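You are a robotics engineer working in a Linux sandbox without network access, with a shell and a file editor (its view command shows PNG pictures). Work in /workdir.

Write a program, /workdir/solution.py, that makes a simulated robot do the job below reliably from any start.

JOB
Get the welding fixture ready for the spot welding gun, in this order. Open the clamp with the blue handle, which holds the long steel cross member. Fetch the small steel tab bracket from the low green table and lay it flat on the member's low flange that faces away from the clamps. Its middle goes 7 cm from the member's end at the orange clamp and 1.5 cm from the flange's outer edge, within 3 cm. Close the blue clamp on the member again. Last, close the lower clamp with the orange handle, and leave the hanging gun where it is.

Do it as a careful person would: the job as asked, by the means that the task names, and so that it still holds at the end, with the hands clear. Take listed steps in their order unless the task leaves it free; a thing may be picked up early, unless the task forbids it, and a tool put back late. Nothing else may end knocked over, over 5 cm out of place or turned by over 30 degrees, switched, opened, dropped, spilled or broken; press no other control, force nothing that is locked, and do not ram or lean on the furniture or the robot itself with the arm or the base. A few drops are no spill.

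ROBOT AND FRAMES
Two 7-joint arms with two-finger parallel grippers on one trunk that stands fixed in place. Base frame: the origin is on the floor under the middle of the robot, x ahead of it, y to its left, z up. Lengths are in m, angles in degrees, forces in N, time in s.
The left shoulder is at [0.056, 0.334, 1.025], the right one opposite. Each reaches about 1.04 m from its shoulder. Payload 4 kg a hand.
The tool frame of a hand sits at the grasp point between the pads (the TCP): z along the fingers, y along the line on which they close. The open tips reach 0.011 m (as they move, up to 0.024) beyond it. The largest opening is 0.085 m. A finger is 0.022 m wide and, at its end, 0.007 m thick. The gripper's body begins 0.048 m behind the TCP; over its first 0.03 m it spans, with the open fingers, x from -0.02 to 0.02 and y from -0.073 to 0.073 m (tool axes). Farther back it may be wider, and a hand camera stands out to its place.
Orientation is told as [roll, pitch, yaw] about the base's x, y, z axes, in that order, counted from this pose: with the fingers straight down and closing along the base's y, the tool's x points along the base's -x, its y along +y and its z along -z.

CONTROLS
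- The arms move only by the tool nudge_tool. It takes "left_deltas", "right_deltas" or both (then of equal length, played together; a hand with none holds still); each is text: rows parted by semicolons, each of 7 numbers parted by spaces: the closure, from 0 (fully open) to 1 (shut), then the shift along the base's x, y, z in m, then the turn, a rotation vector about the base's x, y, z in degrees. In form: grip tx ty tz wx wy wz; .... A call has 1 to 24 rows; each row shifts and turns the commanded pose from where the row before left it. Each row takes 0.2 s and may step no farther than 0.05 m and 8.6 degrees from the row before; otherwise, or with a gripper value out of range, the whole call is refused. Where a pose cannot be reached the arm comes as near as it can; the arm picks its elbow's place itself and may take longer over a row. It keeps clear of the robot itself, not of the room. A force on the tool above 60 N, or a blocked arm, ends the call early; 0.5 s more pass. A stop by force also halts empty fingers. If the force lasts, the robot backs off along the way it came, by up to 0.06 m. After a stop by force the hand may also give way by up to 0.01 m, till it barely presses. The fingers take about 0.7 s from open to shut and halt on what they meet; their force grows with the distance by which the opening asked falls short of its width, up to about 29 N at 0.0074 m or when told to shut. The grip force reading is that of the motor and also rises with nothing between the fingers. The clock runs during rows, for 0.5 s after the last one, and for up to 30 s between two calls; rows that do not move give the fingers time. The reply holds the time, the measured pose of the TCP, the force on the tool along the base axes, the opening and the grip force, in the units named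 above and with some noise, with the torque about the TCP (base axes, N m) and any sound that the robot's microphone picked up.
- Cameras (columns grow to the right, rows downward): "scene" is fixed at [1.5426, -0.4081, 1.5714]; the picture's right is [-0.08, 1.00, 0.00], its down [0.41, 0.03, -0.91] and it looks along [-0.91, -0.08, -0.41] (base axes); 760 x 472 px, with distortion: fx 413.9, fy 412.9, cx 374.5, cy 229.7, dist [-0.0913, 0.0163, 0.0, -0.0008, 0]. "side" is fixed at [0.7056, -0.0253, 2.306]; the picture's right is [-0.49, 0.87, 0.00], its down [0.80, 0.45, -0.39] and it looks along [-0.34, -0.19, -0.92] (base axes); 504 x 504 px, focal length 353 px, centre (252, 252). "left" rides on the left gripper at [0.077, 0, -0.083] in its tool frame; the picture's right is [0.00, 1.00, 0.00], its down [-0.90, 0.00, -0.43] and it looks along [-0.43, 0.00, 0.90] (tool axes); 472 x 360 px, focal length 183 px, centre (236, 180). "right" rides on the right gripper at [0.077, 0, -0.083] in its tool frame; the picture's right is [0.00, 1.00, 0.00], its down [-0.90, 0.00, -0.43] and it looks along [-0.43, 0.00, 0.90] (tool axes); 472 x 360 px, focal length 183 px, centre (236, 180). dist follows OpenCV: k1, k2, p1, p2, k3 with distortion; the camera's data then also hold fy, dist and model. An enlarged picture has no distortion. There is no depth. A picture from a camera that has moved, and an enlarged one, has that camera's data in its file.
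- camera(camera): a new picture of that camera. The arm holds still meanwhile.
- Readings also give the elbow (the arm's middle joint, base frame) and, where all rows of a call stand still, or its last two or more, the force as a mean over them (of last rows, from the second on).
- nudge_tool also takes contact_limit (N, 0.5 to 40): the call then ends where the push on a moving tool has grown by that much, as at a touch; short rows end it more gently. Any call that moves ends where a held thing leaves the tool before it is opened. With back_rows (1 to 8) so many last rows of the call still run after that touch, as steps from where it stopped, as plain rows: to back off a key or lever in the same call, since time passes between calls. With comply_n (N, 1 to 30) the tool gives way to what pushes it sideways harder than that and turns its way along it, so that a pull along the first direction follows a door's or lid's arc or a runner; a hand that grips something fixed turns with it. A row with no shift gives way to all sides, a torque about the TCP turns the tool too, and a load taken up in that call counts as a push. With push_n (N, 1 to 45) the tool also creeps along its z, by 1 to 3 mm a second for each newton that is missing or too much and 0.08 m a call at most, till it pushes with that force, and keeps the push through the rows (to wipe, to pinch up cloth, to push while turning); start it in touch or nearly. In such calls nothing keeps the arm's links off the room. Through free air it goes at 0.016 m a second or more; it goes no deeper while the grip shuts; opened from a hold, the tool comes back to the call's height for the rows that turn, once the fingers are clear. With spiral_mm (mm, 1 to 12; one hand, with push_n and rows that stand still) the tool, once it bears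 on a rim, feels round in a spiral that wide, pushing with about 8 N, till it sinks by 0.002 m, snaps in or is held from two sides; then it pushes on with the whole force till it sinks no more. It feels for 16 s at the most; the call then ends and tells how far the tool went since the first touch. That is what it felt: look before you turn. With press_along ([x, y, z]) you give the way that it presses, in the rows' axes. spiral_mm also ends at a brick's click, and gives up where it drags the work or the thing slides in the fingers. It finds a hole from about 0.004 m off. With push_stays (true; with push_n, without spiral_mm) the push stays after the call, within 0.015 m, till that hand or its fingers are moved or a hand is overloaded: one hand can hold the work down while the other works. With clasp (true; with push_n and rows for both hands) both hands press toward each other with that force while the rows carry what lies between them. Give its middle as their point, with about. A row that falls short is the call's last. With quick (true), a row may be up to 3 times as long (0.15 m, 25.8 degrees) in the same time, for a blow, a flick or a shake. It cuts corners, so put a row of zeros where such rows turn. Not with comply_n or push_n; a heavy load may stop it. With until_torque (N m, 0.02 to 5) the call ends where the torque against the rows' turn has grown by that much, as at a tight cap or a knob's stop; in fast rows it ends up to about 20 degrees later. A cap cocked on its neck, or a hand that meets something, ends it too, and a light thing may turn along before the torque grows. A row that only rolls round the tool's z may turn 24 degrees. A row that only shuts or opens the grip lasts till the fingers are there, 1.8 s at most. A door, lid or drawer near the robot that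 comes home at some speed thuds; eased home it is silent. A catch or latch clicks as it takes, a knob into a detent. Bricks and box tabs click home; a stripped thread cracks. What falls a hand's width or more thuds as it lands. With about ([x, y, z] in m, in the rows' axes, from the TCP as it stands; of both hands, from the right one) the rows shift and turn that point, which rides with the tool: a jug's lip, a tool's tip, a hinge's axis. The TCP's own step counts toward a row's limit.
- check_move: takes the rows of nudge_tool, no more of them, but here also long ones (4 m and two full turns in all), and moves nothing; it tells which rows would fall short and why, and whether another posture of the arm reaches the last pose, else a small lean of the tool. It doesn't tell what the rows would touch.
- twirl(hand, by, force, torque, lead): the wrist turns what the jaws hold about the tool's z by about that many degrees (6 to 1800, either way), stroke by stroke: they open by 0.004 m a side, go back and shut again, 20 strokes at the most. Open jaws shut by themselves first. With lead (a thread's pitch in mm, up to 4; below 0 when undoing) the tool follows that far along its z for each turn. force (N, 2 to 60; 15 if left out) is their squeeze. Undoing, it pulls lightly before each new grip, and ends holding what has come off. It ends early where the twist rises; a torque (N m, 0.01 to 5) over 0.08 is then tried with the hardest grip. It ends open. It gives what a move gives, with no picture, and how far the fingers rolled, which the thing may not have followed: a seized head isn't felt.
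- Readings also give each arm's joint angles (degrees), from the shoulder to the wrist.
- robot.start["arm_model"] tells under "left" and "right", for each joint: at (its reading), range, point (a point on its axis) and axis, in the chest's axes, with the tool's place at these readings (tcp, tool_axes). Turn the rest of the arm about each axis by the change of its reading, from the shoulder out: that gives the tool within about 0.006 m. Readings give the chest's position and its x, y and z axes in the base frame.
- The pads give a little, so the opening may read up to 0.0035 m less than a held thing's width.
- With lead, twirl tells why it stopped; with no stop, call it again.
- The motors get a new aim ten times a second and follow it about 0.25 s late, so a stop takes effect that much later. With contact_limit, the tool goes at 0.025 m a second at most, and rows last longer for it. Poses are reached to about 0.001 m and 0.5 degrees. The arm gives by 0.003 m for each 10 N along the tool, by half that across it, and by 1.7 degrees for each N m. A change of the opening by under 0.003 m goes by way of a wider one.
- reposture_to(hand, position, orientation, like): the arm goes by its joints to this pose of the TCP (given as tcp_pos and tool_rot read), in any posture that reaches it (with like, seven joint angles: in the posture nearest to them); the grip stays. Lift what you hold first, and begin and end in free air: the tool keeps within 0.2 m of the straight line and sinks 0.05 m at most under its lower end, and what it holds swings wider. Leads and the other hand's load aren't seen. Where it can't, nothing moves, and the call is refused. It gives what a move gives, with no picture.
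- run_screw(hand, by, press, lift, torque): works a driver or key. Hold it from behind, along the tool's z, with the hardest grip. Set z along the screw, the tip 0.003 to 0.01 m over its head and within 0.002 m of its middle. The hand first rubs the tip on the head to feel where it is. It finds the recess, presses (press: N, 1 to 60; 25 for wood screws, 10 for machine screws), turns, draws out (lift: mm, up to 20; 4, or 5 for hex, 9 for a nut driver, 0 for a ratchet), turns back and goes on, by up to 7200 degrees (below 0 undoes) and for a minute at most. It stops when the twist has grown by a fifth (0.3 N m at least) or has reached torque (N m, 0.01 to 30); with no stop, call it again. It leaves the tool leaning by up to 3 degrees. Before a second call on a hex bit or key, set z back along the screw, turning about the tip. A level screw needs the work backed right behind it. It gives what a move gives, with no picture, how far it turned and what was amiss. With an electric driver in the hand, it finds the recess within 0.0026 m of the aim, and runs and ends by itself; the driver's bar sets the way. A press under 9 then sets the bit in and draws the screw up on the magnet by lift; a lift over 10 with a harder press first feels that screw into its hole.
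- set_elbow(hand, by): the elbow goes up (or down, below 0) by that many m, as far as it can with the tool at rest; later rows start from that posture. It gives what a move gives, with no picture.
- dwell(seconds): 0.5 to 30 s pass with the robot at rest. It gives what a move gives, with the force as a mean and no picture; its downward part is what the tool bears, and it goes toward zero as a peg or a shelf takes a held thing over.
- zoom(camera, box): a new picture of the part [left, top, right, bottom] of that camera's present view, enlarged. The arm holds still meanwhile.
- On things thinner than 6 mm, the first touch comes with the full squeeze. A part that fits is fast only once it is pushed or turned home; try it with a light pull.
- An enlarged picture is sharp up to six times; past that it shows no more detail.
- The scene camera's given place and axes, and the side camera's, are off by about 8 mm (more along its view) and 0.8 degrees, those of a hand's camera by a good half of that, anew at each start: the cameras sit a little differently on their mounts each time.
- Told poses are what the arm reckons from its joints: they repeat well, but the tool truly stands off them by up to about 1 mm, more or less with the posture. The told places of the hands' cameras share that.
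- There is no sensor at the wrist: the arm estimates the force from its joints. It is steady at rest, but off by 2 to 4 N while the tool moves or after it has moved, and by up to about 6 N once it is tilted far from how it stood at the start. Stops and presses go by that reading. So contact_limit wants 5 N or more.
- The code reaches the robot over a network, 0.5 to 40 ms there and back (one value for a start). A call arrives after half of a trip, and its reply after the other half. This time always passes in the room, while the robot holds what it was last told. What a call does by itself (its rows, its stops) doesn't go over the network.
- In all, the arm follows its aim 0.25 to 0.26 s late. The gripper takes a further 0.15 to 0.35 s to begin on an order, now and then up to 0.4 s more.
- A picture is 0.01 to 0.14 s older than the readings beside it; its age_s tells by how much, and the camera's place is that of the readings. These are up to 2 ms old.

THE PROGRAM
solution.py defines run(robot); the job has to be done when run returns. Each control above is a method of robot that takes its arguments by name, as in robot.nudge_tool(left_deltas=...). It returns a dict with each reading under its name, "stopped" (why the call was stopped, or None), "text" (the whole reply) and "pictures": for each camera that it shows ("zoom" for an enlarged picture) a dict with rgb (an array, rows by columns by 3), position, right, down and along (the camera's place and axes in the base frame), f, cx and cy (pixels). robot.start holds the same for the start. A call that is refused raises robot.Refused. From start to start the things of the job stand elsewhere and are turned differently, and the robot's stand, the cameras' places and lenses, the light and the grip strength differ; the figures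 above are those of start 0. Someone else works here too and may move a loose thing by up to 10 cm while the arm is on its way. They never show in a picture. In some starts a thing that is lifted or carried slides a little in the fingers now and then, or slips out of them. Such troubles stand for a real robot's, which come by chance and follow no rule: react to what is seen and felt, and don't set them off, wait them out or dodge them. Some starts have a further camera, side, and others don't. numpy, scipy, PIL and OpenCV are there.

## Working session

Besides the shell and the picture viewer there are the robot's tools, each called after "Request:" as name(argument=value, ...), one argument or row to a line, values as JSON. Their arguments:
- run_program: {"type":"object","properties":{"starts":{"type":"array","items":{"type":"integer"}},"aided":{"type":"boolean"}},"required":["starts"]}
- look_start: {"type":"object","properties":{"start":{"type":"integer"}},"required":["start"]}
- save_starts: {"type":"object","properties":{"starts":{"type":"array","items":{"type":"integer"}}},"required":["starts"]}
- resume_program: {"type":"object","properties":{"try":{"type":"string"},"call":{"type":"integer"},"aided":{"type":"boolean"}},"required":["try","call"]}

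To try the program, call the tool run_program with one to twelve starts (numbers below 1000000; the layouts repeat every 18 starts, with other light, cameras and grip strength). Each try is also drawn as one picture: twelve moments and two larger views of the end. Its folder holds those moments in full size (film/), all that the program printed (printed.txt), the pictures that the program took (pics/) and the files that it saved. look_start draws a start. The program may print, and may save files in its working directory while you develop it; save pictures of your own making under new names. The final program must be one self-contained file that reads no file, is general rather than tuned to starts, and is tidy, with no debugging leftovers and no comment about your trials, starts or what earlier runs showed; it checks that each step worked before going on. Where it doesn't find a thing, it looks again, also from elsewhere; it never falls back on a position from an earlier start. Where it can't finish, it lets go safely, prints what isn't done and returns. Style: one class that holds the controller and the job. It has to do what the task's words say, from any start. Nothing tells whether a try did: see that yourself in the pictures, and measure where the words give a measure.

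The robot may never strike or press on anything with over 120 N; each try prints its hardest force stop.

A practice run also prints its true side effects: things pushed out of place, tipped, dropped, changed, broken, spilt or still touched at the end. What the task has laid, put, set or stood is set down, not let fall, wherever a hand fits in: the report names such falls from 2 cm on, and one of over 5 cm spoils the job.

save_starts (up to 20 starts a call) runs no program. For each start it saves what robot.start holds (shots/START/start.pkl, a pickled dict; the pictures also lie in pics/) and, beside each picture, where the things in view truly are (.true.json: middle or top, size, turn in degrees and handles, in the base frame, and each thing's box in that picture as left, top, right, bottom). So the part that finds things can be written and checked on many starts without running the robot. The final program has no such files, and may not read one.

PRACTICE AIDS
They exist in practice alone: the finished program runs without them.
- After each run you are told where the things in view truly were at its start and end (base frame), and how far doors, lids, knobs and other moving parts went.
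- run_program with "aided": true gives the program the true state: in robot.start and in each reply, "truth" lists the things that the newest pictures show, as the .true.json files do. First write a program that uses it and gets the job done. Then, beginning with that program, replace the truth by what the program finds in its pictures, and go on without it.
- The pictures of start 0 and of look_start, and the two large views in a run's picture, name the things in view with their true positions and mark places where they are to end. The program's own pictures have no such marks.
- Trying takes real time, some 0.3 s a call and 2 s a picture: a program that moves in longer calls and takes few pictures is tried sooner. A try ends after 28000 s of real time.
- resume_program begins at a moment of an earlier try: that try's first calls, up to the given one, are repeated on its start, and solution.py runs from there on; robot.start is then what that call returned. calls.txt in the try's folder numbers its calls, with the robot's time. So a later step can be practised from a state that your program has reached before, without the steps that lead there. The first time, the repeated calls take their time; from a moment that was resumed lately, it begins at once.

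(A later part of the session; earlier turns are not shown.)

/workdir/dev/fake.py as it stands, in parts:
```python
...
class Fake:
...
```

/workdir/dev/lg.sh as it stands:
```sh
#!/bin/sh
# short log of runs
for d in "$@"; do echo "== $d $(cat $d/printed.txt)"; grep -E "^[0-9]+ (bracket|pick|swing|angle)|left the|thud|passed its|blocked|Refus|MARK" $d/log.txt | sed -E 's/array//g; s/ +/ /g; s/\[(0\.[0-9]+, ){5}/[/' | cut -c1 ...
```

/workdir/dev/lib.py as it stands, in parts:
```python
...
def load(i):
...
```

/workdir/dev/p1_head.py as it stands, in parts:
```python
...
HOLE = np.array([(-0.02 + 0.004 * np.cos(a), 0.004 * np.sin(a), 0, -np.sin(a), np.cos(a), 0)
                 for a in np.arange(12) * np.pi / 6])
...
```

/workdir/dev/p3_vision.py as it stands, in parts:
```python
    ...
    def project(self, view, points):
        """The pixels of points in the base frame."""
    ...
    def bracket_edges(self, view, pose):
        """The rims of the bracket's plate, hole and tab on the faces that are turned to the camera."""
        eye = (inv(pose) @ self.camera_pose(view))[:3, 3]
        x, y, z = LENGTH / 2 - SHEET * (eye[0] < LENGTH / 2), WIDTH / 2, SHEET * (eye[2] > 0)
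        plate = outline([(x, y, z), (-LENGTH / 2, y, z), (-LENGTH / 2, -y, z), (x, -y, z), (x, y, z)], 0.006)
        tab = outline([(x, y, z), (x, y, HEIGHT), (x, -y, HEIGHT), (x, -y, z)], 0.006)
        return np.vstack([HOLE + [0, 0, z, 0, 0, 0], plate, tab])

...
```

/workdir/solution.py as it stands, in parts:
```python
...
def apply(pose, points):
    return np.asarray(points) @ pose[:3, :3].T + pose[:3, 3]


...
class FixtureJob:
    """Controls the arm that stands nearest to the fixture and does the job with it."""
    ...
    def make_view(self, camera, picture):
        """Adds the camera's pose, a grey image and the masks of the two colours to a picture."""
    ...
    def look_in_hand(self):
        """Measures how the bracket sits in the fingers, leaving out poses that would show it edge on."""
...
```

Request:
run_program(
  starts=[39,49,50,51,52,54,55,56,57,58,63,71],
  aided=true,
)

```text
start 39: the program ran to its end; ended at 204 s after 75 calls; force stops 0; side effects: none; picture: runs/024_start39/film.png
truly, at the start (base frame, m): blue clamp handle middle [0.637, 0.142, 1.278], turned to -0.0 degrees (shut 0.0, open 88.0); steel tab bracket middle [0.742, 0.534, 0.591], turned 135.0 degrees; weld spot on the fixture's member top [0.679, 0.365, 1.068], turned 135.0 degrees; orange clamp handle middle [0.403, 0.393, 0.88], turned to 88.0 degrees (shut 0.0, open 88.0); orange clamp arm middle [0.46, 0.336, 0.936], turned to 88.0 degrees (shut -3.0, open 91.0); steel cross member middle [0.7, 0.262, 1.084], turned 135.0 degrees; blue clamp arm middle [0.699, 0.204, 1.185], turned to -0.2 degrees (shut -3.0, open 91.0)
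truly, at the end (base frame, m): blue clamp handle middle [0.637, 0.142, 1.278], turned to -0.0 degrees (shut 0.0, open 88.0); steel tab bracket middle [0.68, 0.368, 1.078], turned 135.0 degrees; weld spot on the fixture's member top [0.679, 0.365, 1.068], turned 135.0 degrees; orange clamp handle middle [0.459, 0.337, 0.954], turned to 0.0 degrees (shut 0.0, open 88.0); orange clamp arm middle [0.501, 0.295, 0.875], turned to -0.6 degrees (shut -3.0, open 91.0); steel cross member middle [0.7, 0.262, 1.084], turned 135.0 degrees; blue clamp arm middle [0.699, 0.204, 1.185], turned to -0.2 degrees (shut -3.0, open 91.0)
truly, parts that move: blue clamp handle turns from 0 (shut) to 88 (open) degrees: -0 at the start, -0 to 87.3 on the way, -0 at the end; orange clamp handle turns from 0 (shut) to 88 (open) degrees: 88 at the start, 0 to 88 on the way, 0 at the end; orange clamp arm turns from -3 (shut) to 91 (open) degrees: 88 at the start, -0.6 to 88 on the way, -0.6 at the end; blue clamp arm turns from -3 (shut) to 91 (open) degrees: -0.2 at the start, -0.2 to 86.8 on the way, -0.2 at the end; rack roller turns from 0 (shut) to 360 (open) degrees: -1.7 at the start, -1.7 to -1.7 on the way, -1.7 at the end; rack roller turns from 0 (shut) to 360 (open) degrees: -1.8 at the start, -1.8 to -1.8 on the way, -1.8 at the end; rack roller turns from 0 (shut) to 360 (open) degrees: -1.7 at the start, -1.7 to -1.7 on the way, -1.7 at the end

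start 49: the program ran to its end; ended at 205 s after 76 calls; force stops 0; side effects: none; picture: runs/024_start49/film.png
truly, at the start (base frame, m): blue clamp handle middle [0.637, 0.142, 1.278], turned to -0.0 degrees (shut 0.0, open 88.0); steel tab bracket middle [0.701, 0.489, 0.591], turned 135.0 degrees; weld spot on the fixture's member top [0.679, 0.365, 1.068], turned 135.0 degrees; orange clamp handle middle [0.403, 0.393, 0.88], turned to 88.0 degrees (shut 0.0, open 88.0); orange clamp arm middle [0.46, 0.336, 0.936], turned to 88.0 degrees (shut -3.0, open 91.0); steel cross member middle [0.7, 0.262, 1.084], turned 135.0 degrees; blue clamp arm middle [0.699, 0.204, 1.185], turned to -0.2 degrees (shut -3.0, open 91.0)
truly, at the end (base frame, m): blue clamp handle middle [0.637, 0.142, 1.278], turned to -0.0 degrees (shut 0.0, open 88.0); steel tab bracket middle [0.679, 0.367, 1.078], turned 135.0 degrees; weld spot on the fixture's member top [0.679, 0.365, 1.068], turned 135.0 degrees; orange clamp handle middle [0.459, 0.337, 0.954], turned to -0.0 degrees (shut 0.0, open 88.0); orange clamp arm middle [0.501, 0.295, 0.875], turned to -0.6 degrees (shut -3.0, open 91.0); steel cross member middle [0.7, 0.262, 1.084], turned 135.0 degrees; blue clamp arm middle [0.699, 0.204, 1.185], turned to -0.2 degrees (shut -3.0, open 91.0)
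truly, parts that move: blue clamp handle turns from 0 (shut) to 88 (open) degrees: -0 at the start, -0 to 87.4 on the way, -0 at the end; orange clamp handle turns from 0 (shut) to 88 (open) degrees: 88 at the start, -0 to 88 on the way, -0 at the end; orange clamp arm turns from -3 (shut) to 91 (open) degrees: 88 at the start, -0.6 to 88 on the way, -0.6 at the end; blue clamp arm turns from -3 (shut) to 91 (open) degrees: -0.2 at the start, -0.2 to 87.1 on the way, -0.2 at the end; rack roller turns from 0 (shut) to 360 (open) degrees: -1.7 at the start, -1.7 to -1.7 on the way, -1.7 at the end

start 50: the program ran to its end; ended at 181 s after 71 calls; force stops 0; side effects: none; picture: runs/024_start50/film.png
truly, at the start (base frame, m): blue clamp handle middle [0.451, -0.75, 1.278], turned to -0.0 degrees (shut 0.0, open 88.0); steel tab bracket middle [0.673, -0.539, 0.591], turned 90.0 degrees; weld spot on the fixture's member top [0.638, -0.622, 1.068], turned 90.0 degrees; orange clamp handle middle [0.463, -0.407, 0.88], turned to 88.0 degrees (shut 0.0, open 88.0); rack roller middle [0.625, 0.573, 0.882], turned to 0.0 degrees (shut 0.0, open 360.0); rack roller middle [0.625, 0.67, 0.903], turned to 0.0 degrees (shut 0.0, open 360.0); rack roller middle [0.625, 0.475, 0.861], turned to -2.0 degrees (shut 0.0, open 360.0); blue clamp arm middle [0.539, -0.75, 1.185], turned to -0.2 degrees (shut -3.0, open 91.0); orange clamp arm middle [0.463, -0.488, 0.936], turned to 88.0 degrees (shut -3.0, open 91.0); rack roller middle [0.625, 0.768, 0.924], turned to 0.0 degrees (shut 0.0, open 360.0); steel cross member middle [0.58, -0.71, 1.084], turned 90.0 degrees; rack roller middle [0.625, 0.377, 0.841], turned to -1.9 degrees (shut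 0.0, open 360.0)
truly, at the end (base frame, m): blue clamp handle middle [0.451, -0.75, 1.278], turned to -0.0 degrees (shut 0.0, open 88.0); steel tab bracket middle [0.636, -0.619, 1.078], turned 90.0 degrees; weld spot on the fixture's member top [0.638, -0.622, 1.068], turned 90.0 degrees; orange clamp handle middle [0.463, -0.486, 0.954], turned to -0.0 degrees (shut 0.0, open 88.0); rack roller middle [0.625, 0.573, 0.882], turned to 0.0 degrees (shut 0.0, open 360.0); rack roller middle [0.625, 0.67, 0.903], turned to 0.0 degrees (shut 0.0, open 360.0); rack roller middle [0.625, 0.475, 0.861], turned to -2.0 degrees (shut 0.0, open 360.0); blue clamp arm middle [0.539, -0.75, 1.185], turned to -0.2 degrees (shut -3.0, open 91.0); orange clamp arm middle [0.463, -0.545, 0.875], turned to -0.6 degrees (shut -3.0, open 91.0); rack roller middle [0.625, 0.768, 0.924], turned to 0.0 degrees (shut 0.0, open 360.0); steel cross member middle [0.58, -0.71, 1.084], turned 90.0 degrees; rack roller middle [0.625, 0.377, 0.841], turned to -1.9 degrees (shut 0.0, open 360.0)
truly, parts that move: blue clamp handle turns from 0 (shut) to 88 (open) degrees: -0 at the start, -0 to 88 on the way, -0 at the end; orange clamp handle turns from 0 (shut) to 88 (open) degrees: 88 at the start, -0 to 88 on the way, -0 at the end; rack roller turns from 0 (shut) to 360 (open) degrees: 0 at the start, 0 to 0 on the way, 0 at the end; rack roller turns from 0 (shut) to 360 (open) degrees: 0 at the start, 0 to 0 on the way, 0 at the end; rack roller turns from 0 (shut) to 360 (open) degrees: -2 at the start, -2 to -2 on the way, -2 at the end; blue clamp arm turns from -3 (shut) to 91 (open) degrees: -0.2 at the start, -0.2 to 88 on the way, -0.2 at the end; orange clamp arm turns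 from -3 (shut) to 91 (open) degrees: 88 at the start, -0.6 to 88 on the way, -0.6 at the end; rack roller turns from 0 (shut) to 360 (open) degrees: 0 at the start, 0 to 0 on the way, 0 at the end

start 51: the program ran to its end; ended at 177 s after 70 calls; force stops 0; side effects: none; picture: runs/024_start51/film.png
truly, at the start (base frame, m): blue clamp handle middle [0.451, -0.75, 1.278], turned to -0.0 degrees (shut 0.0, open 88.0); steel tab bracket middle [0.808, -0.539, 0.591], turned 90.0 degrees; weld spot on the fixture's member top [0.638, -0.622, 1.068], turned 90.0 degrees; orange clamp handle middle [0.463, -0.407, 0.88], turned to 88.0 degrees (shut 0.0, open 88.0); rack roller middle [0.625, 0.573, 0.882], turned to 0.0 degrees (shut 0.0, open 360.0); rack roller middle [0.625, 0.67, 0.903], turned to 0.0 degrees (shut 0.0, open 360.0); rack roller middle [0.625, 0.475, 0.861], turned to -2.0 degrees (shut 0.0, open 360.0); blue clamp arm middle [0.539, -0.75, 1.185], turned to -0.2 degrees (shut -3.0, open 91.0); orange clamp arm middle [0.463, -0.488, 0.936], turned to 88.0 degrees (shut -3.0, open 91.0); rack roller middle [0.625, 0.768, 0.924], turned to 0.0 degrees (shut 0.0, open 360.0); steel cross member middle [0.58, -0.71, 1.084], turned 90.0 degrees; rack roller middle [0.625, 0.377, 0.841], turned to -1.9 degrees (shut 0.0, open 360.0)
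truly, at the end (base frame, m): blue clamp handle middle [0.451, -0.75, 1.278], turned to -0.0 degrees (shut 0.0, open 88.0); steel tab bracket middle [0.637, -0.622, 1.078], turned 90.0 degrees; weld spot on the fixture's member top [0.638, -0.622, 1.068], turned 90.0 degrees; orange clamp handle middle [0.463, -0.486, 0.954], turned to -0.0 degrees (shut 0.0, open 88.0); rack roller middle [0.625, 0.573, 0.882], turned to 0.0 degrees (shut 0.0, open 360.0); rack roller middle [0.625, 0.67, 0.903], turned to 0.0 degrees (shut 0.0, open 360.0); rack roller middle [0.625, 0.475, 0.861], turned to -2.0 degrees (shut 0.0, open 360.0); blue clamp arm middle [0.539, -0.75, 1.185], turned to -0.2 degrees (shut -3.0, open 91.0); orange clamp arm middle [0.463, -0.545, 0.875], turned to -0.6 degrees (shut -3.0, open 91.0); rack roller middle [0.625, 0.768, 0.924], turned to 0.0 degrees (shut 0.0, open 360.0); steel cross member middle [0.58, -0.71, 1.084], turned 90.0 degrees; rack roller middle [0.625, 0.377, 0.841], turned to -1.9 degrees (shut 0.0, open 360.0)
truly, parts that move: blue clamp handle turns from 0 (shut) to 88 (open) degrees: -0 at the start, -0 to 88 on the way, -0 at the end; orange clamp handle turns from 0 (shut) to 88 (open) degrees: 88 at the start, -0 to 88 on the way, -0 at the end; rack roller turns from 0 (shut) to 360 (open) degrees: 0 at the start, 0 to 0 on the way, 0 at the end; rack roller turns from 0 (shut) to 360 (open) degrees: 0 at the start, 0 to 0 on the way, 0 at the end; rack roller turns from 0 (shut) to 360 (open) degrees: -2 at the start, -2 to -2 on the way, -2 at the end; blue clamp arm turns from -3 (shut) to 91 (open) degrees: -0.2 at the start, -0.2 to 88 on the way, -0.2 at the end; orange clamp arm turns from -3 (shut) to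 91 (open) degrees: 88 at the start, -0.6 to 88 on the way, -0.6 at the end; rack roller turns from 0 (shut) to 360 (open) degrees: 0 at the start, 0 to 0 on the way, 0 at the end

start 52: the program ran to its end; ended at 200 s after 73 calls; force stops 0; side effects: none; picture: runs/024_start52/film.png
truly, at the start (base frame, m): blue clamp handle middle [0.451, -0.75, 1.278], turned to -0.0 degrees (shut 0.0, open 88.0); steel tab bracket middle [0.705, -0.551, 0.591], turned 90.0 degrees; weld spot on the fixture's member top [0.638, -0.622, 1.068], turned 90.0 degrees; orange clamp handle middle [0.463, -0.407, 0.88], turned to 88.0 degrees (shut 0.0, open 88.0); rack roller middle [0.625, 0.573, 0.882], turned to 0.0 degrees (shut 0.0, open 360.0); rack roller middle [0.625, 0.67, 0.903], turned to 0.0 degrees (shut 0.0, open 360.0); rack roller middle [0.625, 0.475, 0.861], turned to -2.0 degrees (shut 0.0, open 360.0); blue clamp arm middle [0.539, -0.75, 1.185], turned to -0.2 degrees (shut -3.0, open 91.0); orange clamp arm middle [0.463, -0.488, 0.936], turned to 88.0 degrees (shut -3.0, open 91.0); rack roller middle [0.625, 0.768, 0.924], turned to 0.0 degrees (shut 0.0, open 360.0); steel cross member middle [0.58, -0.71, 1.084], turned 90.0 degrees; rack roller middle [0.625, 0.377, 0.841], turned to -1.9 degrees (shut 0.0, open 360.0)
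truly, at the end (base frame, m): blue clamp handle middle [0.451, -0.75, 1.278], turned to -0.0 degrees (shut 0.0, open 88.0); steel tab bracket middle [0.642, -0.623, 1.078], turned 90.0 degrees; weld spot on the fixture's member top [0.638, -0.622, 1.068], turned 90.0 degrees; orange clamp handle middle [0.463, -0.486, 0.954], turned to 0.0 degrees (shut 0.0, open 88.0); rack roller middle [0.625, 0.573, 0.882], turned to 0.0 degrees (shut 0.0, open 360.0); rack roller middle [0.625, 0.67, 0.903], turned to 0.0 degrees (shut 0.0, open 360.0); rack roller middle [0.625, 0.475, 0.861], turned to -2.0 degrees (shut 0.0, open 360.0); blue clamp arm middle [0.539, -0.75, 1.185], turned to -0.2 degrees (shut -3.0, open 91.0); orange clamp arm middle [0.463, -0.545, 0.875], turned to -0.6 degrees (shut -3.0, open 91.0); rack roller middle [0.625, 0.768, 0.924], turned to 0.0 degrees (shut 0.0, open 360.0); steel cross member middle [0.58, -0.71, 1.084], turned 90.0 degrees; rack roller middle [0.625, 0.377, 0.841], turned to -1.9 degrees (shut 0.0, open 360.0)
truly, parts that move: blue clamp handle turns from 0 (shut) to 88 (open) degrees: -0 at the start, -0 to 88 on the way, -0 at the end; orange clamp handle turns from 0 (shut) to 88 (open) degrees: 88 at the start, -0 to 88 on the way, 0 at the end; rack roller turns from 0 (shut) to 360 (open) degrees: 0 at the start, 0 to 0 on the way, 0 at the end; rack roller turns from 0 (shut) to 360 (open) degrees: 0 at the start, 0 to 0 on the way, 0 at the end; rack roller turns from 0 (shut) to 360 (open) degrees: -2 at the start, -2 to -2 on the way, -2 at the end; blue clamp arm turns from -3 (shut) to 91 (open) degrees: -0.2 at the start, -0.2 to 88 on the way, -0.2 at the end; orange clamp arm turns from -3 (shut) to 91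 (open) degrees: 88 at the start, -0.6 to 88 on the way, -0.6 at the end; rack roller turns from 0 (shut) to 360 (open) degrees: 0 at the start, 0 to 0 on the way, 0 at the end

start 54: the program ran to its end; ended at 197 s after 72 calls; force stops 0; side effects: none; picture: runs/024_start54/film.png
truly, at the start (base frame, m): blue clamp handle middle [0.451, -0.75, 1.278], turned to -0.0 degrees (shut 0.0, open 88.0); steel tab bracket middle [0.664, -0.513, 0.591], turned 90.0 degrees; weld spot on the fixture's member top [0.638, -0.622, 1.068], turned 90.0 degrees; orange clamp handle middle [0.463, -0.407, 0.88], turned to 88.0 degrees (shut 0.0, open 88.0); orange clamp arm middle [0.463, -0.488, 0.936], turned to 88.0 degrees (shut -3.0, open 91.0); rack roller middle [0.625, 0.573, 0.882], turned to 0.0 degrees (shut 0.0, open 360.0); rack roller middle [0.625, 0.67, 0.903], turned to 0.0 degrees (shut 0.0, open 360.0); rack roller middle [0.625, 0.475, 0.861], turned to -2.0 degrees (shut 0.0, open 360.0); rack roller middle [0.625, 0.768, 0.924], turned to 0.0 degrees (shut 0.0, open 360.0); rack roller middle [0.625, 0.377, 0.841], turned to -1.9 degrees (shut 0.0, open 360.0); steel cross member middle [0.58, -0.71, 1.084], turned 90.0 degrees; blue clamp arm middle [0.539, -0.75, 1.185], turned to -0.2 degrees (shut -3.0, open 91.0)
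truly, at the end (base frame, m): blue clamp handle middle [0.451, -0.75, 1.278], turned to -0.0 degrees (shut 0.0, open 88.0); steel tab bracket middle [0.639, -0.623, 1.078], turned 89.0 degrees; weld spot on the fixture's member top [0.638, -0.622, 1.068], turned 90.0 degrees; orange clamp handle middle [0.463, -0.486, 0.954], turned to -0.0 degrees (shut 0.0, open 88.0); orange clamp arm middle [0.463, -0.545, 0.875], turned to -0.6 degrees (shut -3.0, open 91.0); rack roller middle [0.625, 0.573, 0.882], turned to 0.0 degrees (shut 0.0, open 360.0); rack roller middle [0.625, 0.67, 0.903], turned to 0.0 degrees (shut 0.0, open 360.0); rack roller middle [0.625, 0.475, 0.861], turned to -2.0 degrees (shut 0.0, open 360.0); rack roller middle [0.625, 0.768, 0.924], turned to 0.0 degrees (shut 0.0, open 360.0); rack roller middle [0.625, 0.377, 0.841], turned to -1.9 degrees (shut 0.0, open 360.0); steel cross member middle [0.58, -0.71, 1.084], turned 90.0 degrees; blue clamp arm middle [0.539, -0.75, 1.185], turned to -0.2 degrees (shut -3.0, open 91.0)
truly, parts that move: blue clamp handle turns from 0 (shut) to 88 (open) degrees: -0 at the start, -0 to 87.6 on the way, -0 at the end; orange clamp handle turns from 0 (shut) to 88 (open) degrees: 88 at the start, -0 to 88 on the way, -0 at the end; orange clamp arm turns from -3 (shut) to 91 (open) degrees: 88 at the start, -0.6 to 88 on the way, -0.6 at the end; rack roller turns from 0 (shut) to 360 (open) degrees: 0 at the start, 0 to 0 on the way, 0 at the end; rack roller turns from 0 (shut) to 360 (open) degrees: 0 at the start, 0 to 0 on the way, 0 at the end; rack roller turns from 0 (shut) to 360 (open) degrees: -2 at the start, -2 to -2 on the way, -2 at the end; rack roller turns from 0 (shut) to 360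 (open) degrees: 0 at the start, 0 to 0 on the way, 0 at the end; rack roller turns from 0 (shut) to 360 (open) degrees: -1.9 at the start, -1.9 to -1.9 on the way, -1.9 at the end

start 55: the program ran to its end; ended at 179 s after 72 calls; force stops 0; side effects: none; picture: runs/024_start55/film.png
truly, at the start (base frame, m): blue clamp handle middle [0.451, -0.65, 1.278], turned to -0.0 degrees (shut 0.0, open 88.0); steel tab bracket middle [0.787, -0.459, 0.591], turned 90.0 degrees; weld spot on the fixture's member top [0.638, -0.522, 1.068], turned 90.0 degrees; orange clamp handle middle [0.463, -0.307, 0.88], turned to 88.0 degrees (shut 0.0, open 88.0); rack roller middle [0.625, 0.584, 0.43], turned to 0.0 degrees (shut 0.0, open 360.0); rack roller middle [0.625, 0.485, 0.421], turned to 0.0 degrees (shut 0.0, open 360.0); rack roller middle [0.625, 0.684, 0.439], turned to 0.0 degrees (shut 0.0, open 360.0); blue clamp arm middle [0.539, -0.65, 1.185], turned to -0.2 degrees (shut -3.0, open 91.0); rack roller middle [0.625, 0.385, 0.412], turned to 0.0 degrees (shut 0.0, open 360.0); steel cross member middle [0.58, -0.61, 1.084], turned 90.0 degrees; rack roller middle [0.625, 0.783, 0.447], turned to 0.0 degrees (shut 0.0, open 360.0); orange clamp arm middle [0.463, -0.388, 0.936], turned to 88.0 degrees (shut -3.0, open 91.0); rack roller middle [0.625, 0.285, 0.404], turned to 0.0 degrees (shut 0.0, open 360.0)
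truly, at the end (base frame, m): blue clamp handle middle [0.451, -0.65, 1.278], turned to -0.0 degrees (shut 0.0, open 88.0); steel tab bracket middle [0.639, -0.521, 1.078], turned 90.0 degrees; weld spot on the fixture's member top [0.638, -0.522, 1.068], turned 90.0 degrees; orange clamp handle middle [0.463, -0.386, 0.954], turned to 0.0 degrees (shut 0.0, open 88.0); rack roller middle [0.625, 0.584, 0.43], turned to 0.0 degrees (shut 0.0, open 360.0); rack roller middle [0.625, 0.485, 0.421], turned to 0.0 degrees (shut 0.0, open 360.0); rack roller middle [0.625, 0.684, 0.439], turned to 0.0 degrees (shut 0.0, open 360.0); blue clamp arm middle [0.539, -0.65, 1.185], turned to -0.2 degrees (shut -3.0, open 91.0); rack roller middle [0.625, 0.385, 0.412], turned to 0.0 degrees (shut 0.0, open 360.0); steel cross member middle [0.58, -0.61, 1.084], turned 90.0 degrees; rack roller middle [0.625, 0.783, 0.447], turned to 0.0 degrees (shut 0.0, open 360.0); orange clamp arm middle [0.463, -0.445, 0.875], turned to -0.6 degrees (shut -3.0, open 91.0); rack roller middle [0.625, 0.285, 0.404], turned to 0.0 degrees (shut 0.0, open 360.0)
truly, parts that move: blue clamp handle turns from 0 (shut) to 88 (open) degrees: -0 at the start, -0 to 88 on the way, -0 at the end; orange clamp handle turns from 0 (shut) to 88 (open) degrees: 88 at the start, -0 to 88 on the way, 0 at the end; rack roller turns from 0 (shut) to 360 (open) degrees: 0 at the start, 0 to 0 on the way, 0 at the end; rack roller turns from 0 (shut) to 360 (open) degrees: 0 at the start, 0 to 0 on the way, 0 at the end; rack roller turns from 0 (shut) to 360 (open) degrees: 0 at the start, 0 to 0 on the way, 0 at the end; blue clamp arm turns from -3 (shut) to 91 (open) degrees: -0.2 at the start, -0.2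 to 88 on the way, -0.2 at the end; rack roller turns from 0 (shut) to 360 (open) degrees: 0 at the start, 0 to 0 on the way, 0 at the end; rack roller turns from 0 (shut) to 360 (open) degrees: 0 at the start, 0 to 0 on the way, 0 at the end

start 56: the program ran to its end; ended at 251 s after 95 calls; force stops 0; side effects: none; picture: runs/024_start56/film.png
truly, at the start (base frame, m): blue clamp handle middle [0.451, -0.65, 1.278], turned to -0.0 degrees (shut 0.0, open 88.0); steel tab bracket middle [0.826, -0.454, 0.591], turned 90.0 degrees; weld spot on the fixture's member top [0.638, -0.522, 1.068], turned 90.0 degrees; orange clamp handle middle [0.463, -0.307, 0.88], turned to 88.0 degrees (shut 0.0, open 88.0); rack roller middle [0.625, 0.584, 0.43], turned to 0.0 degrees (shut 0.0, open 360.0); rack roller middle [0.625, 0.485, 0.421], turned to 0.0 degrees (shut 0.0, open 360.0); rack roller middle [0.625, 0.684, 0.439], turned to 0.0 degrees (shut 0.0, open 360.0); blue clamp arm middle [0.539, -0.65, 1.185], turned to -0.2 degrees (shut -3.0, open 91.0); rack roller middle [0.625, 0.385, 0.412], turned to 0.0 degrees (shut 0.0, open 360.0); steel cross member middle [0.58, -0.61, 1.084], turned 90.0 degrees; orange clamp arm middle [0.463, -0.388, 0.936], turned to 88.0 degrees (shut -3.0, open 91.0); rack roller middle [0.625, 0.285, 0.404], turned to 0.0 degrees (shut 0.0, open 360.0)
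truly, at the end (base frame, m): blue clamp handle middle [0.451, -0.65, 1.278], turned to -0.0 degrees (shut 0.0, open 88.0); steel tab bracket middle [0.638, -0.521, 1.078], turned -90.0 degrees; weld spot on the fixture's member top [0.638, -0.522, 1.068], turned 90.0 degrees; orange clamp handle middle [0.463, -0.386, 0.954], turned to -0.0 degrees (shut 0.0, open 88.0); rack roller middle [0.625, 0.584, 0.43], turned to 0.0 degrees (shut 0.0, open 360.0); rack roller middle [0.625, 0.485, 0.421], turned to 0.0 degrees (shut 0.0, open 360.0); rack roller middle [0.625, 0.684, 0.439], turned to 0.0 degrees (shut 0.0, open 360.0); blue clamp arm middle [0.539, -0.65, 1.185], turned to -0.2 degrees (shut -3.0, open 91.0); rack roller middle [0.625, 0.385, 0.412], turned to 0.0 degrees (shut 0.0, open 360.0); steel cross member middle [0.58, -0.61, 1.084], turned 90.0 degrees; orange clamp arm middle [0.463, -0.445, 0.875], turned to -0.6 degrees (shut -3.0, open 91.0); rack roller middle [0.625, 0.285, 0.404], turned to 0.0 degrees (shut 0.0, open 360.0)
truly, parts that move: blue clamp handle turns from 0 (shut) to 88 (open) degrees: -0 at the start, -0 to 88 on the way, -0 at the end; orange clamp handle turns from 0 (shut) to 88 (open) degrees: 88 at the start, -0 to 88 on the way, -0 at the end; rack roller turns from 0 (shut) to 360 (open) degrees: 0 at the start, 0 to 0 on the way, 0 at the end; rack roller turns from 0 (shut) to 360 (open) degrees: 0 at the start, 0 to 0 on the way, 0 at the end; rack roller turns from 0 (shut) to 360 (open) degrees: 0 at the start, 0 to 0 on the way, 0 at the end; blue clamp arm turns from -3 (shut) to 91 (open) degrees: -0.2 at the start, -0.2 to 88 on the way, -0.2 at the end; rack roller turns from 0 (shut) to 360 (open)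 degrees: 0 at the start, 0 to 0 on the way, 0 at the end; orange clamp arm turns from -3 (shut) to 91 (open) degrees: 88 at the start, -0.6 to 88 on the way, -0.6 at the end

start 57: the program ran to its end; ended at 208 s after 81 calls; force stops 0; side effects: none; picture: runs/024_start57/film.png
truly, at the start (base frame, m): blue clamp handle middle [0.637, 0.142, 1.278], turned to -0.0 degrees (shut 0.0, open 88.0); steel tab bracket middle [0.742, 0.534, 0.591], turned 135.0 degrees; weld spot on the fixture's member top [0.679, 0.365, 1.068], turned 135.0 degrees; orange clamp handle middle [0.403, 0.393, 0.88], turned to 88.0 degrees (shut 0.0, open 88.0); orange clamp arm middle [0.46, 0.336, 0.936], turned to 88.0 degrees (shut -3.0, open 91.0); steel cross member middle [0.7, 0.262, 1.084], turned 135.0 degrees; blue clamp arm middle [0.699, 0.204, 1.185], turned to -0.2 degrees (shut -3.0, open 91.0)
truly, at the end (base frame, m): blue clamp handle middle [0.637, 0.142, 1.278], turned to -0.0 degrees (shut 0.0, open 88.0); steel tab bracket middle [0.684, 0.369, 1.078], turned 135.0 degrees; weld spot on the fixture's member top [0.679, 0.365, 1.068], turned 135.0 degrees; orange clamp handle middle [0.459, 0.337, 0.954], turned to -0.0 degrees (shut 0.0, open 88.0); orange clamp arm middle [0.501, 0.295, 0.875], turned to -0.6 degrees (shut -3.0, open 91.0); steel cross member middle [0.7, 0.262, 1.084], turned 135.0 degrees; blue clamp arm middle [0.699, 0.204, 1.185], turned to -0.2 degrees (shut -3.0, open 91.0)
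truly, parts that move: blue clamp handle turns from 0 (shut) to 88 (open) degrees: -0 at the start, -0 to 87.3 on the way, -0 at the end; orange clamp handle turns from 0 (shut) to 88 (open) degrees: 88 at the start, 0 to 88 on the way, -0 at the end; orange clamp arm turns from -3 (shut) to 91 (open) degrees: 88 at the start, -0.6 to 88 on the way, -0.6 at the end; blue clamp arm turns from -3 (shut) to 91 (open) degrees: -0.2 at the start, -0.2 to 86.9 on the way, -0.2 at the end; rack roller turns from 0 (shut) to 360 (open) degrees: -1.7 at the start, -1.7 to -1.7 on the way, -1.7 at the end

start 58: the program ran to its end; ended at 221 s after 86 calls; force stops 0; side effects: none; picture: runs/024_start58/film.png
truly, at the start (base frame, m): blue clamp handle middle [0.501, -0.6, 1.278], turned to -0.0 degrees (shut 0.0, open 88.0); steel tab bracket middle [0.796, -0.408, 0.591], turned 90.0 degrees; weld spot on the fixture's member top [0.688, -0.472, 1.068], turned 90.0 degrees; orange clamp handle middle [0.513, -0.257, 0.88], turned to 88.0 degrees (shut 0.0, open 88.0); orange clamp arm middle [0.513, -0.338, 0.936], turned to 88.0 degrees (shut -3.0, open 91.0); steel cross member middle [0.63, -0.56, 1.084], turned 90.0 degrees; blue clamp arm middle [0.589, -0.6, 1.185], turned to -0.2 degrees (shut -3.0, open 91.0)
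truly, at the end (base frame, m): blue clamp handle middle [0.501, -0.6, 1.278], turned to -0.0 degrees (shut 0.0, open 88.0); steel tab bracket middle [0.689, -0.471, 1.078], turned 90.0 degrees; weld spot on the fixture's member top [0.688, -0.472, 1.068], turned 90.0 degrees; orange clamp handle middle [0.513, -0.336, 0.954], turned to 0.0 degrees (shut 0.0, open 88.0); orange clamp arm middle [0.513, -0.395, 0.875], turned to -0.6 degrees (shut -3.0, open 91.0); steel cross member middle [0.63, -0.56, 1.084], turned 90.0 degrees; blue clamp arm middle [0.589, -0.6, 1.185], turned to -0.2 degrees (shut -3.0, open 91.0)
truly, parts that move: blue clamp handle turns from 0 (shut) to 88 (open) degrees: -0 at the start, -0 to 88 on the way, -0 at the end; orange clamp handle turns from 0 (shut) to 88 (open) degrees: 88 at the start, -0 to 88 on the way, 0 at the end; orange clamp arm turns from -3 (shut) to 91 (open) degrees: 88 at the start, -0.6 to 88 on the way, -0.6 at the end; blue clamp arm turns from -3 (shut) to 91 (open) degrees: -0.2 at the start, -0.2 to 88 on the way, -0.2 at the end; rack roller turns from 0 (shut) to 360 (open) degrees: -1.7 at the start, -1.7 to -1.7 on the way, -1.7 at the end

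start 63: the program ran to its end; ended at 206 s after 76 calls; force stops 0; side effects: none; picture: runs/024_start63/film.png
truly, at the start (base frame, m): blue clamp handle middle [0.5, 0.601, 1.278], turned to -0.0 degrees (shut 0.0, open 88.0); steel tab bracket middle [0.291, 0.827, 0.591], turned -180.0 degrees; weld spot on the fixture's member top [0.372, 0.788, 1.068], turned -180.0 degrees; orange clamp handle middle [0.157, 0.613, 0.88], turned to 88.0 degrees (shut 0.0, open 88.0); orange clamp arm middle [0.238, 0.613, 0.936], turned to 88.0 degrees (shut -3.0, open 91.0); steel cross member middle [0.46, 0.73, 1.084], turned 180.0 degrees; blue clamp arm middle [0.5, 0.689, 1.185], turned to -0.2 degrees (shut -3.0, open 91.0)
truly, at the end (base frame, m): blue clamp handle middle [0.5, 0.601, 1.278], turned to -0.0 degrees (shut 0.0, open 88.0); steel tab bracket middle [0.372, 0.79, 1.078], turned 180.0 degrees; weld spot on the fixture's member top [0.372, 0.788, 1.068], turned -180.0 degrees; orange clamp handle middle [0.236, 0.613, 0.954], turned to 0.0 degrees (shut 0.0, open 88.0); orange clamp arm middle [0.295, 0.613, 0.875], turned to -0.6 degrees (shut -3.0, open 91.0); steel cross member middle [0.46, 0.73, 1.084], turned 180.0 degrees; blue clamp arm middle [0.5, 0.689, 1.185], turned to -0.2 degrees (shut -3.0, open 91.0)
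truly, parts that move: blue clamp handle turns from 0 (shut) to 88 (open) degrees: -0 at the start, -0 to 87.7 on the way, -0 at the end; orange clamp handle turns from 0 (shut) to 88 (open) degrees: 88 at the start, 0 to 88 on the way, 0 at the end; orange clamp arm turns from -3 (shut) to 91 (open) degrees: 88 at the start, -0.6 to 88 on the way, -0.6 at the end; blue clamp arm turns from -3 (shut) to 91 (open) degrees: -0.2 at the start, -0.2 to 87.5 on the way, -0.2 at the end; rack roller turns from 0 (shut) to 360 (open) degrees: -1.7 at the start, -1.7 to -1.7 on the way, -1.7 at the end

start 71: the program ran to its end; ended at 227 s after 91 calls; force stops 0; side effects: none; picture: runs/024_start71/film.png
truly, at the start (base frame, m): blue clamp handle middle [0.451, -0.45, 1.278], turned to -0.0 degrees (shut 0.0, open 88.0); steel tab bracket middle [0.66, -0.232, 0.591], turned 90.0 degrees; weld spot on the fixture's member top [0.638, -0.322, 1.068], turned 90.0 degrees; orange clamp handle middle [0.463, -0.107, 0.88], turned to 88.0 degrees (shut 0.0, open 88.0); rack roller middle [0.625, 0.286, 0.757], turned to -1.7 degrees (shut 0.0, open 360.0); rack roller middle [0.625, 0.384, 0.778], turned to -1.8 degrees (shut 0.0, open 360.0); large blue tote middle [0.665, 0.517, 0.918], turned 82.0 degrees; blue clamp arm middle [0.539, -0.45, 1.185], turned to -0.2 degrees (shut -3.0, open 91.0); black crate middle [0.68, 0.456, 1.454], turned 68.0 degrees; rack roller middle [0.625, 0.481, 0.799], turned to -1.8 degrees (shut 0.0, open 360.0)
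truly, at the end (base frame, m): blue clamp handle middle [0.451, -0.45, 1.278], turned to -0.0 degrees (shut 0.0, open 88.0); steel tab bracket middle [0.64, -0.321, 1.078], turned 90.0 degrees; weld spot on the fixture's member top [0.638, -0.322, 1.068], turned 90.0 degrees; orange clamp handle middle [0.463, -0.186, 0.954], turned to -0.0 degrees (shut 0.0, open 88.0); rack roller middle [0.625, 0.286, 0.757], turned to -1.7 degrees (shut 0.0, open 360.0); rack roller middle [0.625, 0.384, 0.778], turned to -1.8 degrees (shut 0.0, open 360.0); large blue tote middle [0.665, 0.517, 0.918], turned 82.0 degrees; blue clamp arm middle [0.539, -0.45, 1.185], turned to -0.2 degrees (shut -3.0, open 91.0); black crate middle [0.68, 0.456, 1.454], turned 68.0 degrees; rack roller middle [0.625, 0.481, 0.799], turned to -1.8 degrees (shut 0.0, open 360.0)
truly, parts that move: blue clamp handle turns from 0 (shut) to 88 (open) degrees: -0 at the start, -0 to 88 on the way, -0 at the end; orange clamp handle turns from 0 (shut) to 88 (open) degrees: 88 at the start, -0 to 88 on the way, -0 at the end; rack roller turns from 0 (shut) to 360 (open) degrees: -1.7 at the start, -1.7 to -1.7 on the way, -1.7 at the end; rack roller turns from 0 (shut) to 360 (open) degrees: -1.8 at the start, -1.8 to -1.8 on the way, -1.8 at the end; blue clamp arm turns from -3 (shut) to 91 (open) degrees: -0.2 at the start, -0.2 to 88 on the way, -0.2 at the end; rack roller turns from 0 (shut) to 360 (open) degrees: -1.8 at the start, -1.8 to -1.8 on the way, -1.8 at the end; orange clamp arm turns from -3 (shut) to 91 (open) degrees: 88 at the start, -0.6 to 88 on the way, -0.6 at the end
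```

```bash
cd /workdir/runs; for d in 024_start56 024_start57 024_start58; do W=200 sh ../dev/lg.sh $d | grep -vE "angle|swing"; done; echo; grep -hE "nudge|rep" 02[234]_*/log.txt | grep -oE "\[['\"].*" | sed -E 's/[0-9.]+/N/g; s/left|right/H/g' | cut -c1-150 | sort | uniq -c | sort -rn; grep -c MARK 02[34]*/log.txt | grep -v ":0"; cat 02[234]*/printed.txt; ls 024_start56/*.pkl | wc -l; python3 -c "
import pickle,glob
d=pickle.load(open(sorted(glob.glob('024_start56/look_in*'))[0],'rb')); print(d['T']['steel tab bracket'])"
```

```text
== 024_start56 
26 bracket (([0.375, 0.198, 0.591]), 90.2, 0.1) [0.35, 0.39, 0.65] ERR [-0.4 1.3 -0.1] 90.0 0 AT [0.376 0.197 0.591]
26 pick (False, -15, 0, 5, 0) -1 [0.19 0.13 1.07]
30 bracket (([0.376, 0.199, 0.59 ]), 90.0, 0.3) near 0.65 ERR [-0.1 2.4 -0.7] 90.0 0 AT [0.376 0.197 0.591]
39 bracket (([0.308, 0.182, 0.591]), 120.6, 0.1) [0.34, 0.36, 0.66] ERR [-0.2 2. -0.1] 121.0 0 AT [0.308 0.18 0.591]
39 pick (False, 15, 180, 15, 0) 149 [0.19 0.13 1.07]
44 bracket (([0.306, 0.182, 0.59 ]), 121.0, 0.3) near 0.66 ERR [-1.5 2.1 -0.7] 121.0 0 AT [0.308 0.18 0.591]
50 bracket (([0.297, 0.207, 1.076]), -135.6, 6.1) in hand 0.66 [0.0, 0.0, -0.004, -0.85, 1.583, -0.706] ERR [ 0. 0.8 -2.8] -135.0 4 AT [0.297 0.207 1.079]
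52 bracket (([0.19 , 0.13 , 1.112]), -91.7, 2.9) in hand 0.6 [0.0, 0.001, 0.001, 2.048, 0.906, -0.488] ERR [ 1. -0.1 -1.9] -91.0 1 AT [0.189 0.13 1.114]
57 bracket (([0.191, 0.13 , 1.079]), -90.3, 0.1) near 0.41 ERR [2.6 1.3 1. ] -90.0 0 AT [0.188 0.129 1.078]
61 bracket (([0.266, 0.032, 0.591]), 37.9, 0.0) [0.34, 0.35, 0.4] ERR [ 77.4 -97.5 -487.1] -90.0 0 AT [0.188 0.129 1.078]
65 bracket (([0.188, 0.13 , 1.079]), -92.7, 0.1) flange 0.66 ERR [-0.7 1.3 1. ] -90.0 0 AT [0.188 0.129 1.078]
91 bracket (([0.188, 0.13 , 1.079]), -92.7, 0.0) flange 0.66 ERR [-0.7 1.5 1. ] -90.0 0 AT [0.188 0.129 1.078]
== 024_start57 
24 bracket (([0.349, 0.204, 0.591]), 135.1, 0.1) [0.28, 0.32, 0.67] ERR [-1. -2.4 -0.1] 135.0 0 AT [0.352 0.205 0.591]
24 pick (False, -15, 180, 20, 0) 0 [0.19 0.13 1.07]
27 bracket (([0.351, 0.204, 0.59 ]), 135.0, 0.4) near 0.6 ERR [ 0.4 -1.9 -0.5] 135.0 0 AT [0.352 0.205 0.591]
33 bracket (([0.277, 0.186, 1.083]), 133.5, 6.9) in hand 0.75 [0.0, 0.001, -0.001, 0.872, 0.637, -1.281] ERR [-2.1 -0.2 -1.1] 135.0 6 AT [0.279 0.184 1.084]
35 bracket (([0.187, 0.13 , 1.107]), 134.3, 0.7) in hand 0.68 [0.0, 0.003, -0.004, -1.561, -0.095, 0.777] ERR [-4. -1.9 0.5] 135.0 2 AT [0.191 0.129 1.106]
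40 bracket (([0.193, 0.129, 1.078]), 134.4, 0.2) near 0.68 ERR [-0.8 -1. 0.3] 135.0 0 AT [0.194 0.129 1.078]
67 bracket (([0.193, 0.129, 1.079]), 134.6, 0.3) flange 0.62 ERR [-1.1 -0.8 0.6] 135.0 0 AT [0.194 0.129 1.078]
== 024_start58 
25 bracket (([0.296, 0.192, 0.591]), 90.5, 0.1) [0.31, 0.31, 0.64] ERR [ 1.9 -0.1 -1.2] 90.0 0 AT [0.294 0.192 0.592]
25 pick (False, -20, 0, 15, 0) -1 [0.19 0.13 1.07]
29 bracket (([0.296, 0.191, 0.591]), 89.9, 0.3) near 0.61 ERR [ 1.8 -1.2 -1.5] 90.0 0 AT [0.294 0.192 0.592]
37 bracket (([0.323, 0.136, 0.591]), 89.1, 0.1) [0.29, 0.31, 0.6] ERR [ 1.1 0.1 -1.1] 89.0 0 AT [0.322 0.136 0.592]
37 pick (False, -20, 0, 20, 0) 1 [0.19 0.13 1.07]
41 bracket (([0.323, 0.135, 0.591]), 88.7, 0.3) near 0.6 ERR [ 2. -1.7 -1.4] 89.0 0 AT [0.322 0.136 0.592]
47 bracket (([0.276, 0.179, 1.073]), 90.1, 8.0) in hand 0.8 [0.0, -0.002, -0.008, -2.035, 1.985, 0.66] ERR [ 1.9 1. -0.6] 90.0 6 AT [0.274 0.178 1.074]
49 bracket (([0.19 , 0.131, 1.111]), 91.2, 2.6) in hand 0.6 [-0.0, 0.0, -0.001, 0.891, 0.355, 0.588] ERR [ 1.9 1.1 -1.3] 90.0 1 AT [0.189 0.13 1.112]
54 bracket (([0.19 , 0.128, 1.078]), 89.6, 0.2) near 0.49 ERR [ 2.4 -0.8 -0.7] 90.0 0 AT [0.188 0.129 1.079]
82 bracket (([0.187, 0.129, 1.079]), 93.3, 0.3) flange 0.49 ERR [-0.2 -0.2 -0.3] 90.0 0 AT [0.188 0.129 1.079]

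     57 ["stopped in row N (H hand): the force on the tool changed by as much as was asked; the commanded pose now lies on the row's line, as far along as the
      1 ['the H forearm leant on something, up to N N']
      1 ['the H forearm leant on something, up to N N', "stopped in row N (H hand): the force on the tool changed by as much as was asked; the commanded pose 
      1 ['stopped in row N (H hand): the held thing H the tool; the commanded pose is now the measured one']
13
{'name': 'steel tab bracket', 'centre': [0.747, -0.444, 1.079], 'size': [0.07, 0.032, 0.022], 'yaw': -135.0, 'tilt': 4, 'foot_top_z': [1.066, 1.093]}
```

```bash
cd /workdir/dev; cat > t20.py <<'EOF'
from fake import *
from solution import *
import solution as S, pickle, glob
np.set_printoptions(suppress=True,linewidth=200)
last={}
FixtureJob.note=lambda s,*a: last.update(a=a)
def restore(p):
    d=pickle.load(open(p,'rb')); i=int(p.split('start')[1].split('/')[0]); j=FixtureJob(Fake(i%18)); j.hand=d['hand']; j.fixture=d['fixture']; j.mounts=d['mounts']; j.load=d['load']; j.angles=d['angles']
    j.tool=lambda: d['tool']; v=j.make_view(j.hand,d['pic']); j.shoot=lambda *a,**k: v; j.aim_camera=lambda *a,**k: True
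    return j,d,v,i
if __name__=='__main__':
  D=[restore(p) for p in sorted(glob.glob('/workdir/runs/02[4-9]*/look_in_hand*.pkl'))]
  for G in ([.0005,.005,.004,6,2,2],[.002,.005,.004,6,2,2],[.002,.002,.002,2,2,1],[.001,.001,.001,1,1,.5],[.0005,.0005,.0005,.3,.5,.3],[.0003,.0002,.0003,.15,.3,.2]):
    S.GRIPPED=np.array(G); E=[]
    for k,(j,d,v,i) in enumerate(D):
        j.load=d['load'] if k%2==0 else D[k-1][0].load
        j.look_in_hand(); P=d['tool']@j.load; t=d['T']['steel tab bracket']
        E.append([*(P[:3,:3].T@(apply(P,[0,0,.011])-t['centre']))*1000,np.degrees(np.arccos(P[2,2]))-t['tilt'],last['a'][3]])
    E=np.array(E); print(G,'mean',E.mean(0).round(1),'rms',np.sqrt((E**2).mean(0)).round(1),'max',abs(E).max(0).round(1),E[:,4].min())
EOF
python3 t20.py
```

```text
[0.0005, 0.005, 0.004, 6, 2, 2] mean [ 0.9 -0.9 -3.2  2.7  0.7] rms [1.2 1.8 3.8 4.1 0.7] max [ 3.1  4.2  7.6 12.6  0.8] 0.6
[0.002, 0.005, 0.004, 6, 2, 2] mean [ 2.4  0.5 -0.3  2.7  0.7] rms [2.8 2.7 2.8 3.5 0.7] max [ 5.   7.2  7.5 10.2  0.8] 0.52
[0.002, 0.002, 0.002, 2, 2, 1] mean [ 1.3 -0.2 -2.4  2.4  0.7] rms [1.6 1.7 3.3 3.6 0.7] max [2.9 4.9 6.9 9.7 0.8] 0.59
[0.001, 0.001, 0.001, 1, 1, 0.5] mean [ 0.5 -0.7 -3.   1.8  0.7] rms [1.  1.6 3.5 3.5 0.7] max [ 2.1  3.5  7.  10.   0.8] 0.59
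[0.0005, 0.0005, 0.0005, 0.3, 0.5, 0.3] mean [ 0.2 -0.8 -3.1  1.7  0.7] rms [0.9 1.7 3.5 3.6 0.7] max [ 2.   3.3  6.6 10.4  0.8] 0.55
[0.0003, 0.0002, 0.0003, 0.15, 0.3, 0.2] mean [ 0.2 -0.9 -3.1  1.7  0.7] rms [0.8 1.7 3.5 3.7 0.7] max [ 2.   3.3  6.4 10.5  0.8] 0.53
```

```bash
cd /workdir/dev; cat > t21.py <<'EOF'
from t20 import *
D=[restore(p) for p in sorted(glob.glob('/workdir/runs/02[4-9]*/look_in_hand*.pkl'))]
H0=S.HOLE.copy()
for L,W,hx in ((.07,.032,0),(.066,.032,.002),(.067,.032,.0015),(.067,.032,0),(.07,.031,0),(.07,.030,0),(.07,.032,.001),(.07,.032,-.001)):
  for G in ([.001,.002,.002,2,1,1],):
    S.GRIPPED=np.array(G); E=[]; S.LENGTH=L; S.WIDTH=W; S.HOLE=H0+[hx,0,0,0,0,0]
    for k,(j,d,v,i) in enumerate(D):
        j.load=d['load'] if k%2==0 else D[k-1][0].load
        j.look_in_hand(); P=d['tool']@j.load; t=d['T']['steel tab bracket']
        E.append([*(P[:3,:3].T@(apply(P,[0,0,.011])-t['centre']))*1000,np.degrees(np.arccos(P[2,2]))-t['tilt'],last['a'][3]*100])
    E=np.array(E); print(L,W,hx,'mean',E.mean(0).round(1),'rms',np.sqrt((E**2).mean(0)).round(1),'max',abs(E).max(0).round(1),E[:,4].min())
S.LENGTH=.07;S.WIDTH=.032;S.HOLE=H0
ims=[]
for j,d,v,i in D[0:12:2]:
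    j.load=d['load']; j.look_in_hand(); P=d['tool']@j.load; im=np.ascontiguousarray(v['rgb'][:,:,::-1])
    for p in j.project(v,apply(P,j.bracket_edges(v,P)[:,:3])): cv2.circle(im,(int(p[0]*8),int(p[1]*8)),10,(0,0,255),-1,cv2.LINE_AA,3)
    ims.append(cv2.resize(im,(472,360)))
cv2.imwrite('/tmp/a.png',np.vstack([np.hstack(ims[:3]),np.hstack(ims[3:])]))
EOF
python3 t21.py
```

```text
0.07 0.032 0 mean [ 0.8 -0.5 -2.7  1.9 70.1] rms [ 1.2  1.7  3.3  3.4 70.4] max [ 2.2  4.5  7.  10.3 79. ] 59.0
0.066 0.032 0.002 mean [ 0.3  0.5 -0.   1.6 72. ] rms [ 1.   2.3  1.6  2.1 72.3] max [ 2.8  4.8  3.9  5.3 81. ] 56.00000000000001
0.067 0.032 0.0015 mean [ 0.5  0.4 -0.6  1.4 71.3] rms [ 1.2  2.2  1.8  2.1 71.6] max [ 3.2  6.2  4.5  5.2 81. ] 55.00000000000001
0.067 0.032 0 mean [ 0.6 -0.6 -2.9  2.5 62.8] rms [ 1.2  2.3  3.8  5.7 63.1] max [ 2.2  7.   7.6 19.5 72. ] 41.0
0.07 0.031 0 mean [ 0.9 -0.8 -1.8  4.  69.7] rms [ 1.4  2.5  2.4  6.1 69.9] max [ 3.4  4.9  4.2 15.2 77. ] 56.99999999999999
0.07 0.03 0 mean [ 1.2 -1.2 -0.7  6.9 68. ] rms [ 1.5  3.1  2.3  8.6 68.3] max [ 3.7  4.8  5.6 16.3 75. ] 56.00000000000001
0.07 0.032 0.001 mean [ 0.2 -0.4 -2.3  0.9 71.6] rms [ 0.9  1.6  3.   1.9 72.1] max [ 1.7  4.5  6.3  5.8 81. ] 46.0
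0.07 0.032 -0.001 mean [ 0.4 -1.3 -5.   5.4 62.9] rms [ 1.3  3.2  5.7  8.9 63.1] max [ 3.   6.9  8.5 23.6 71. ] 49.0
```

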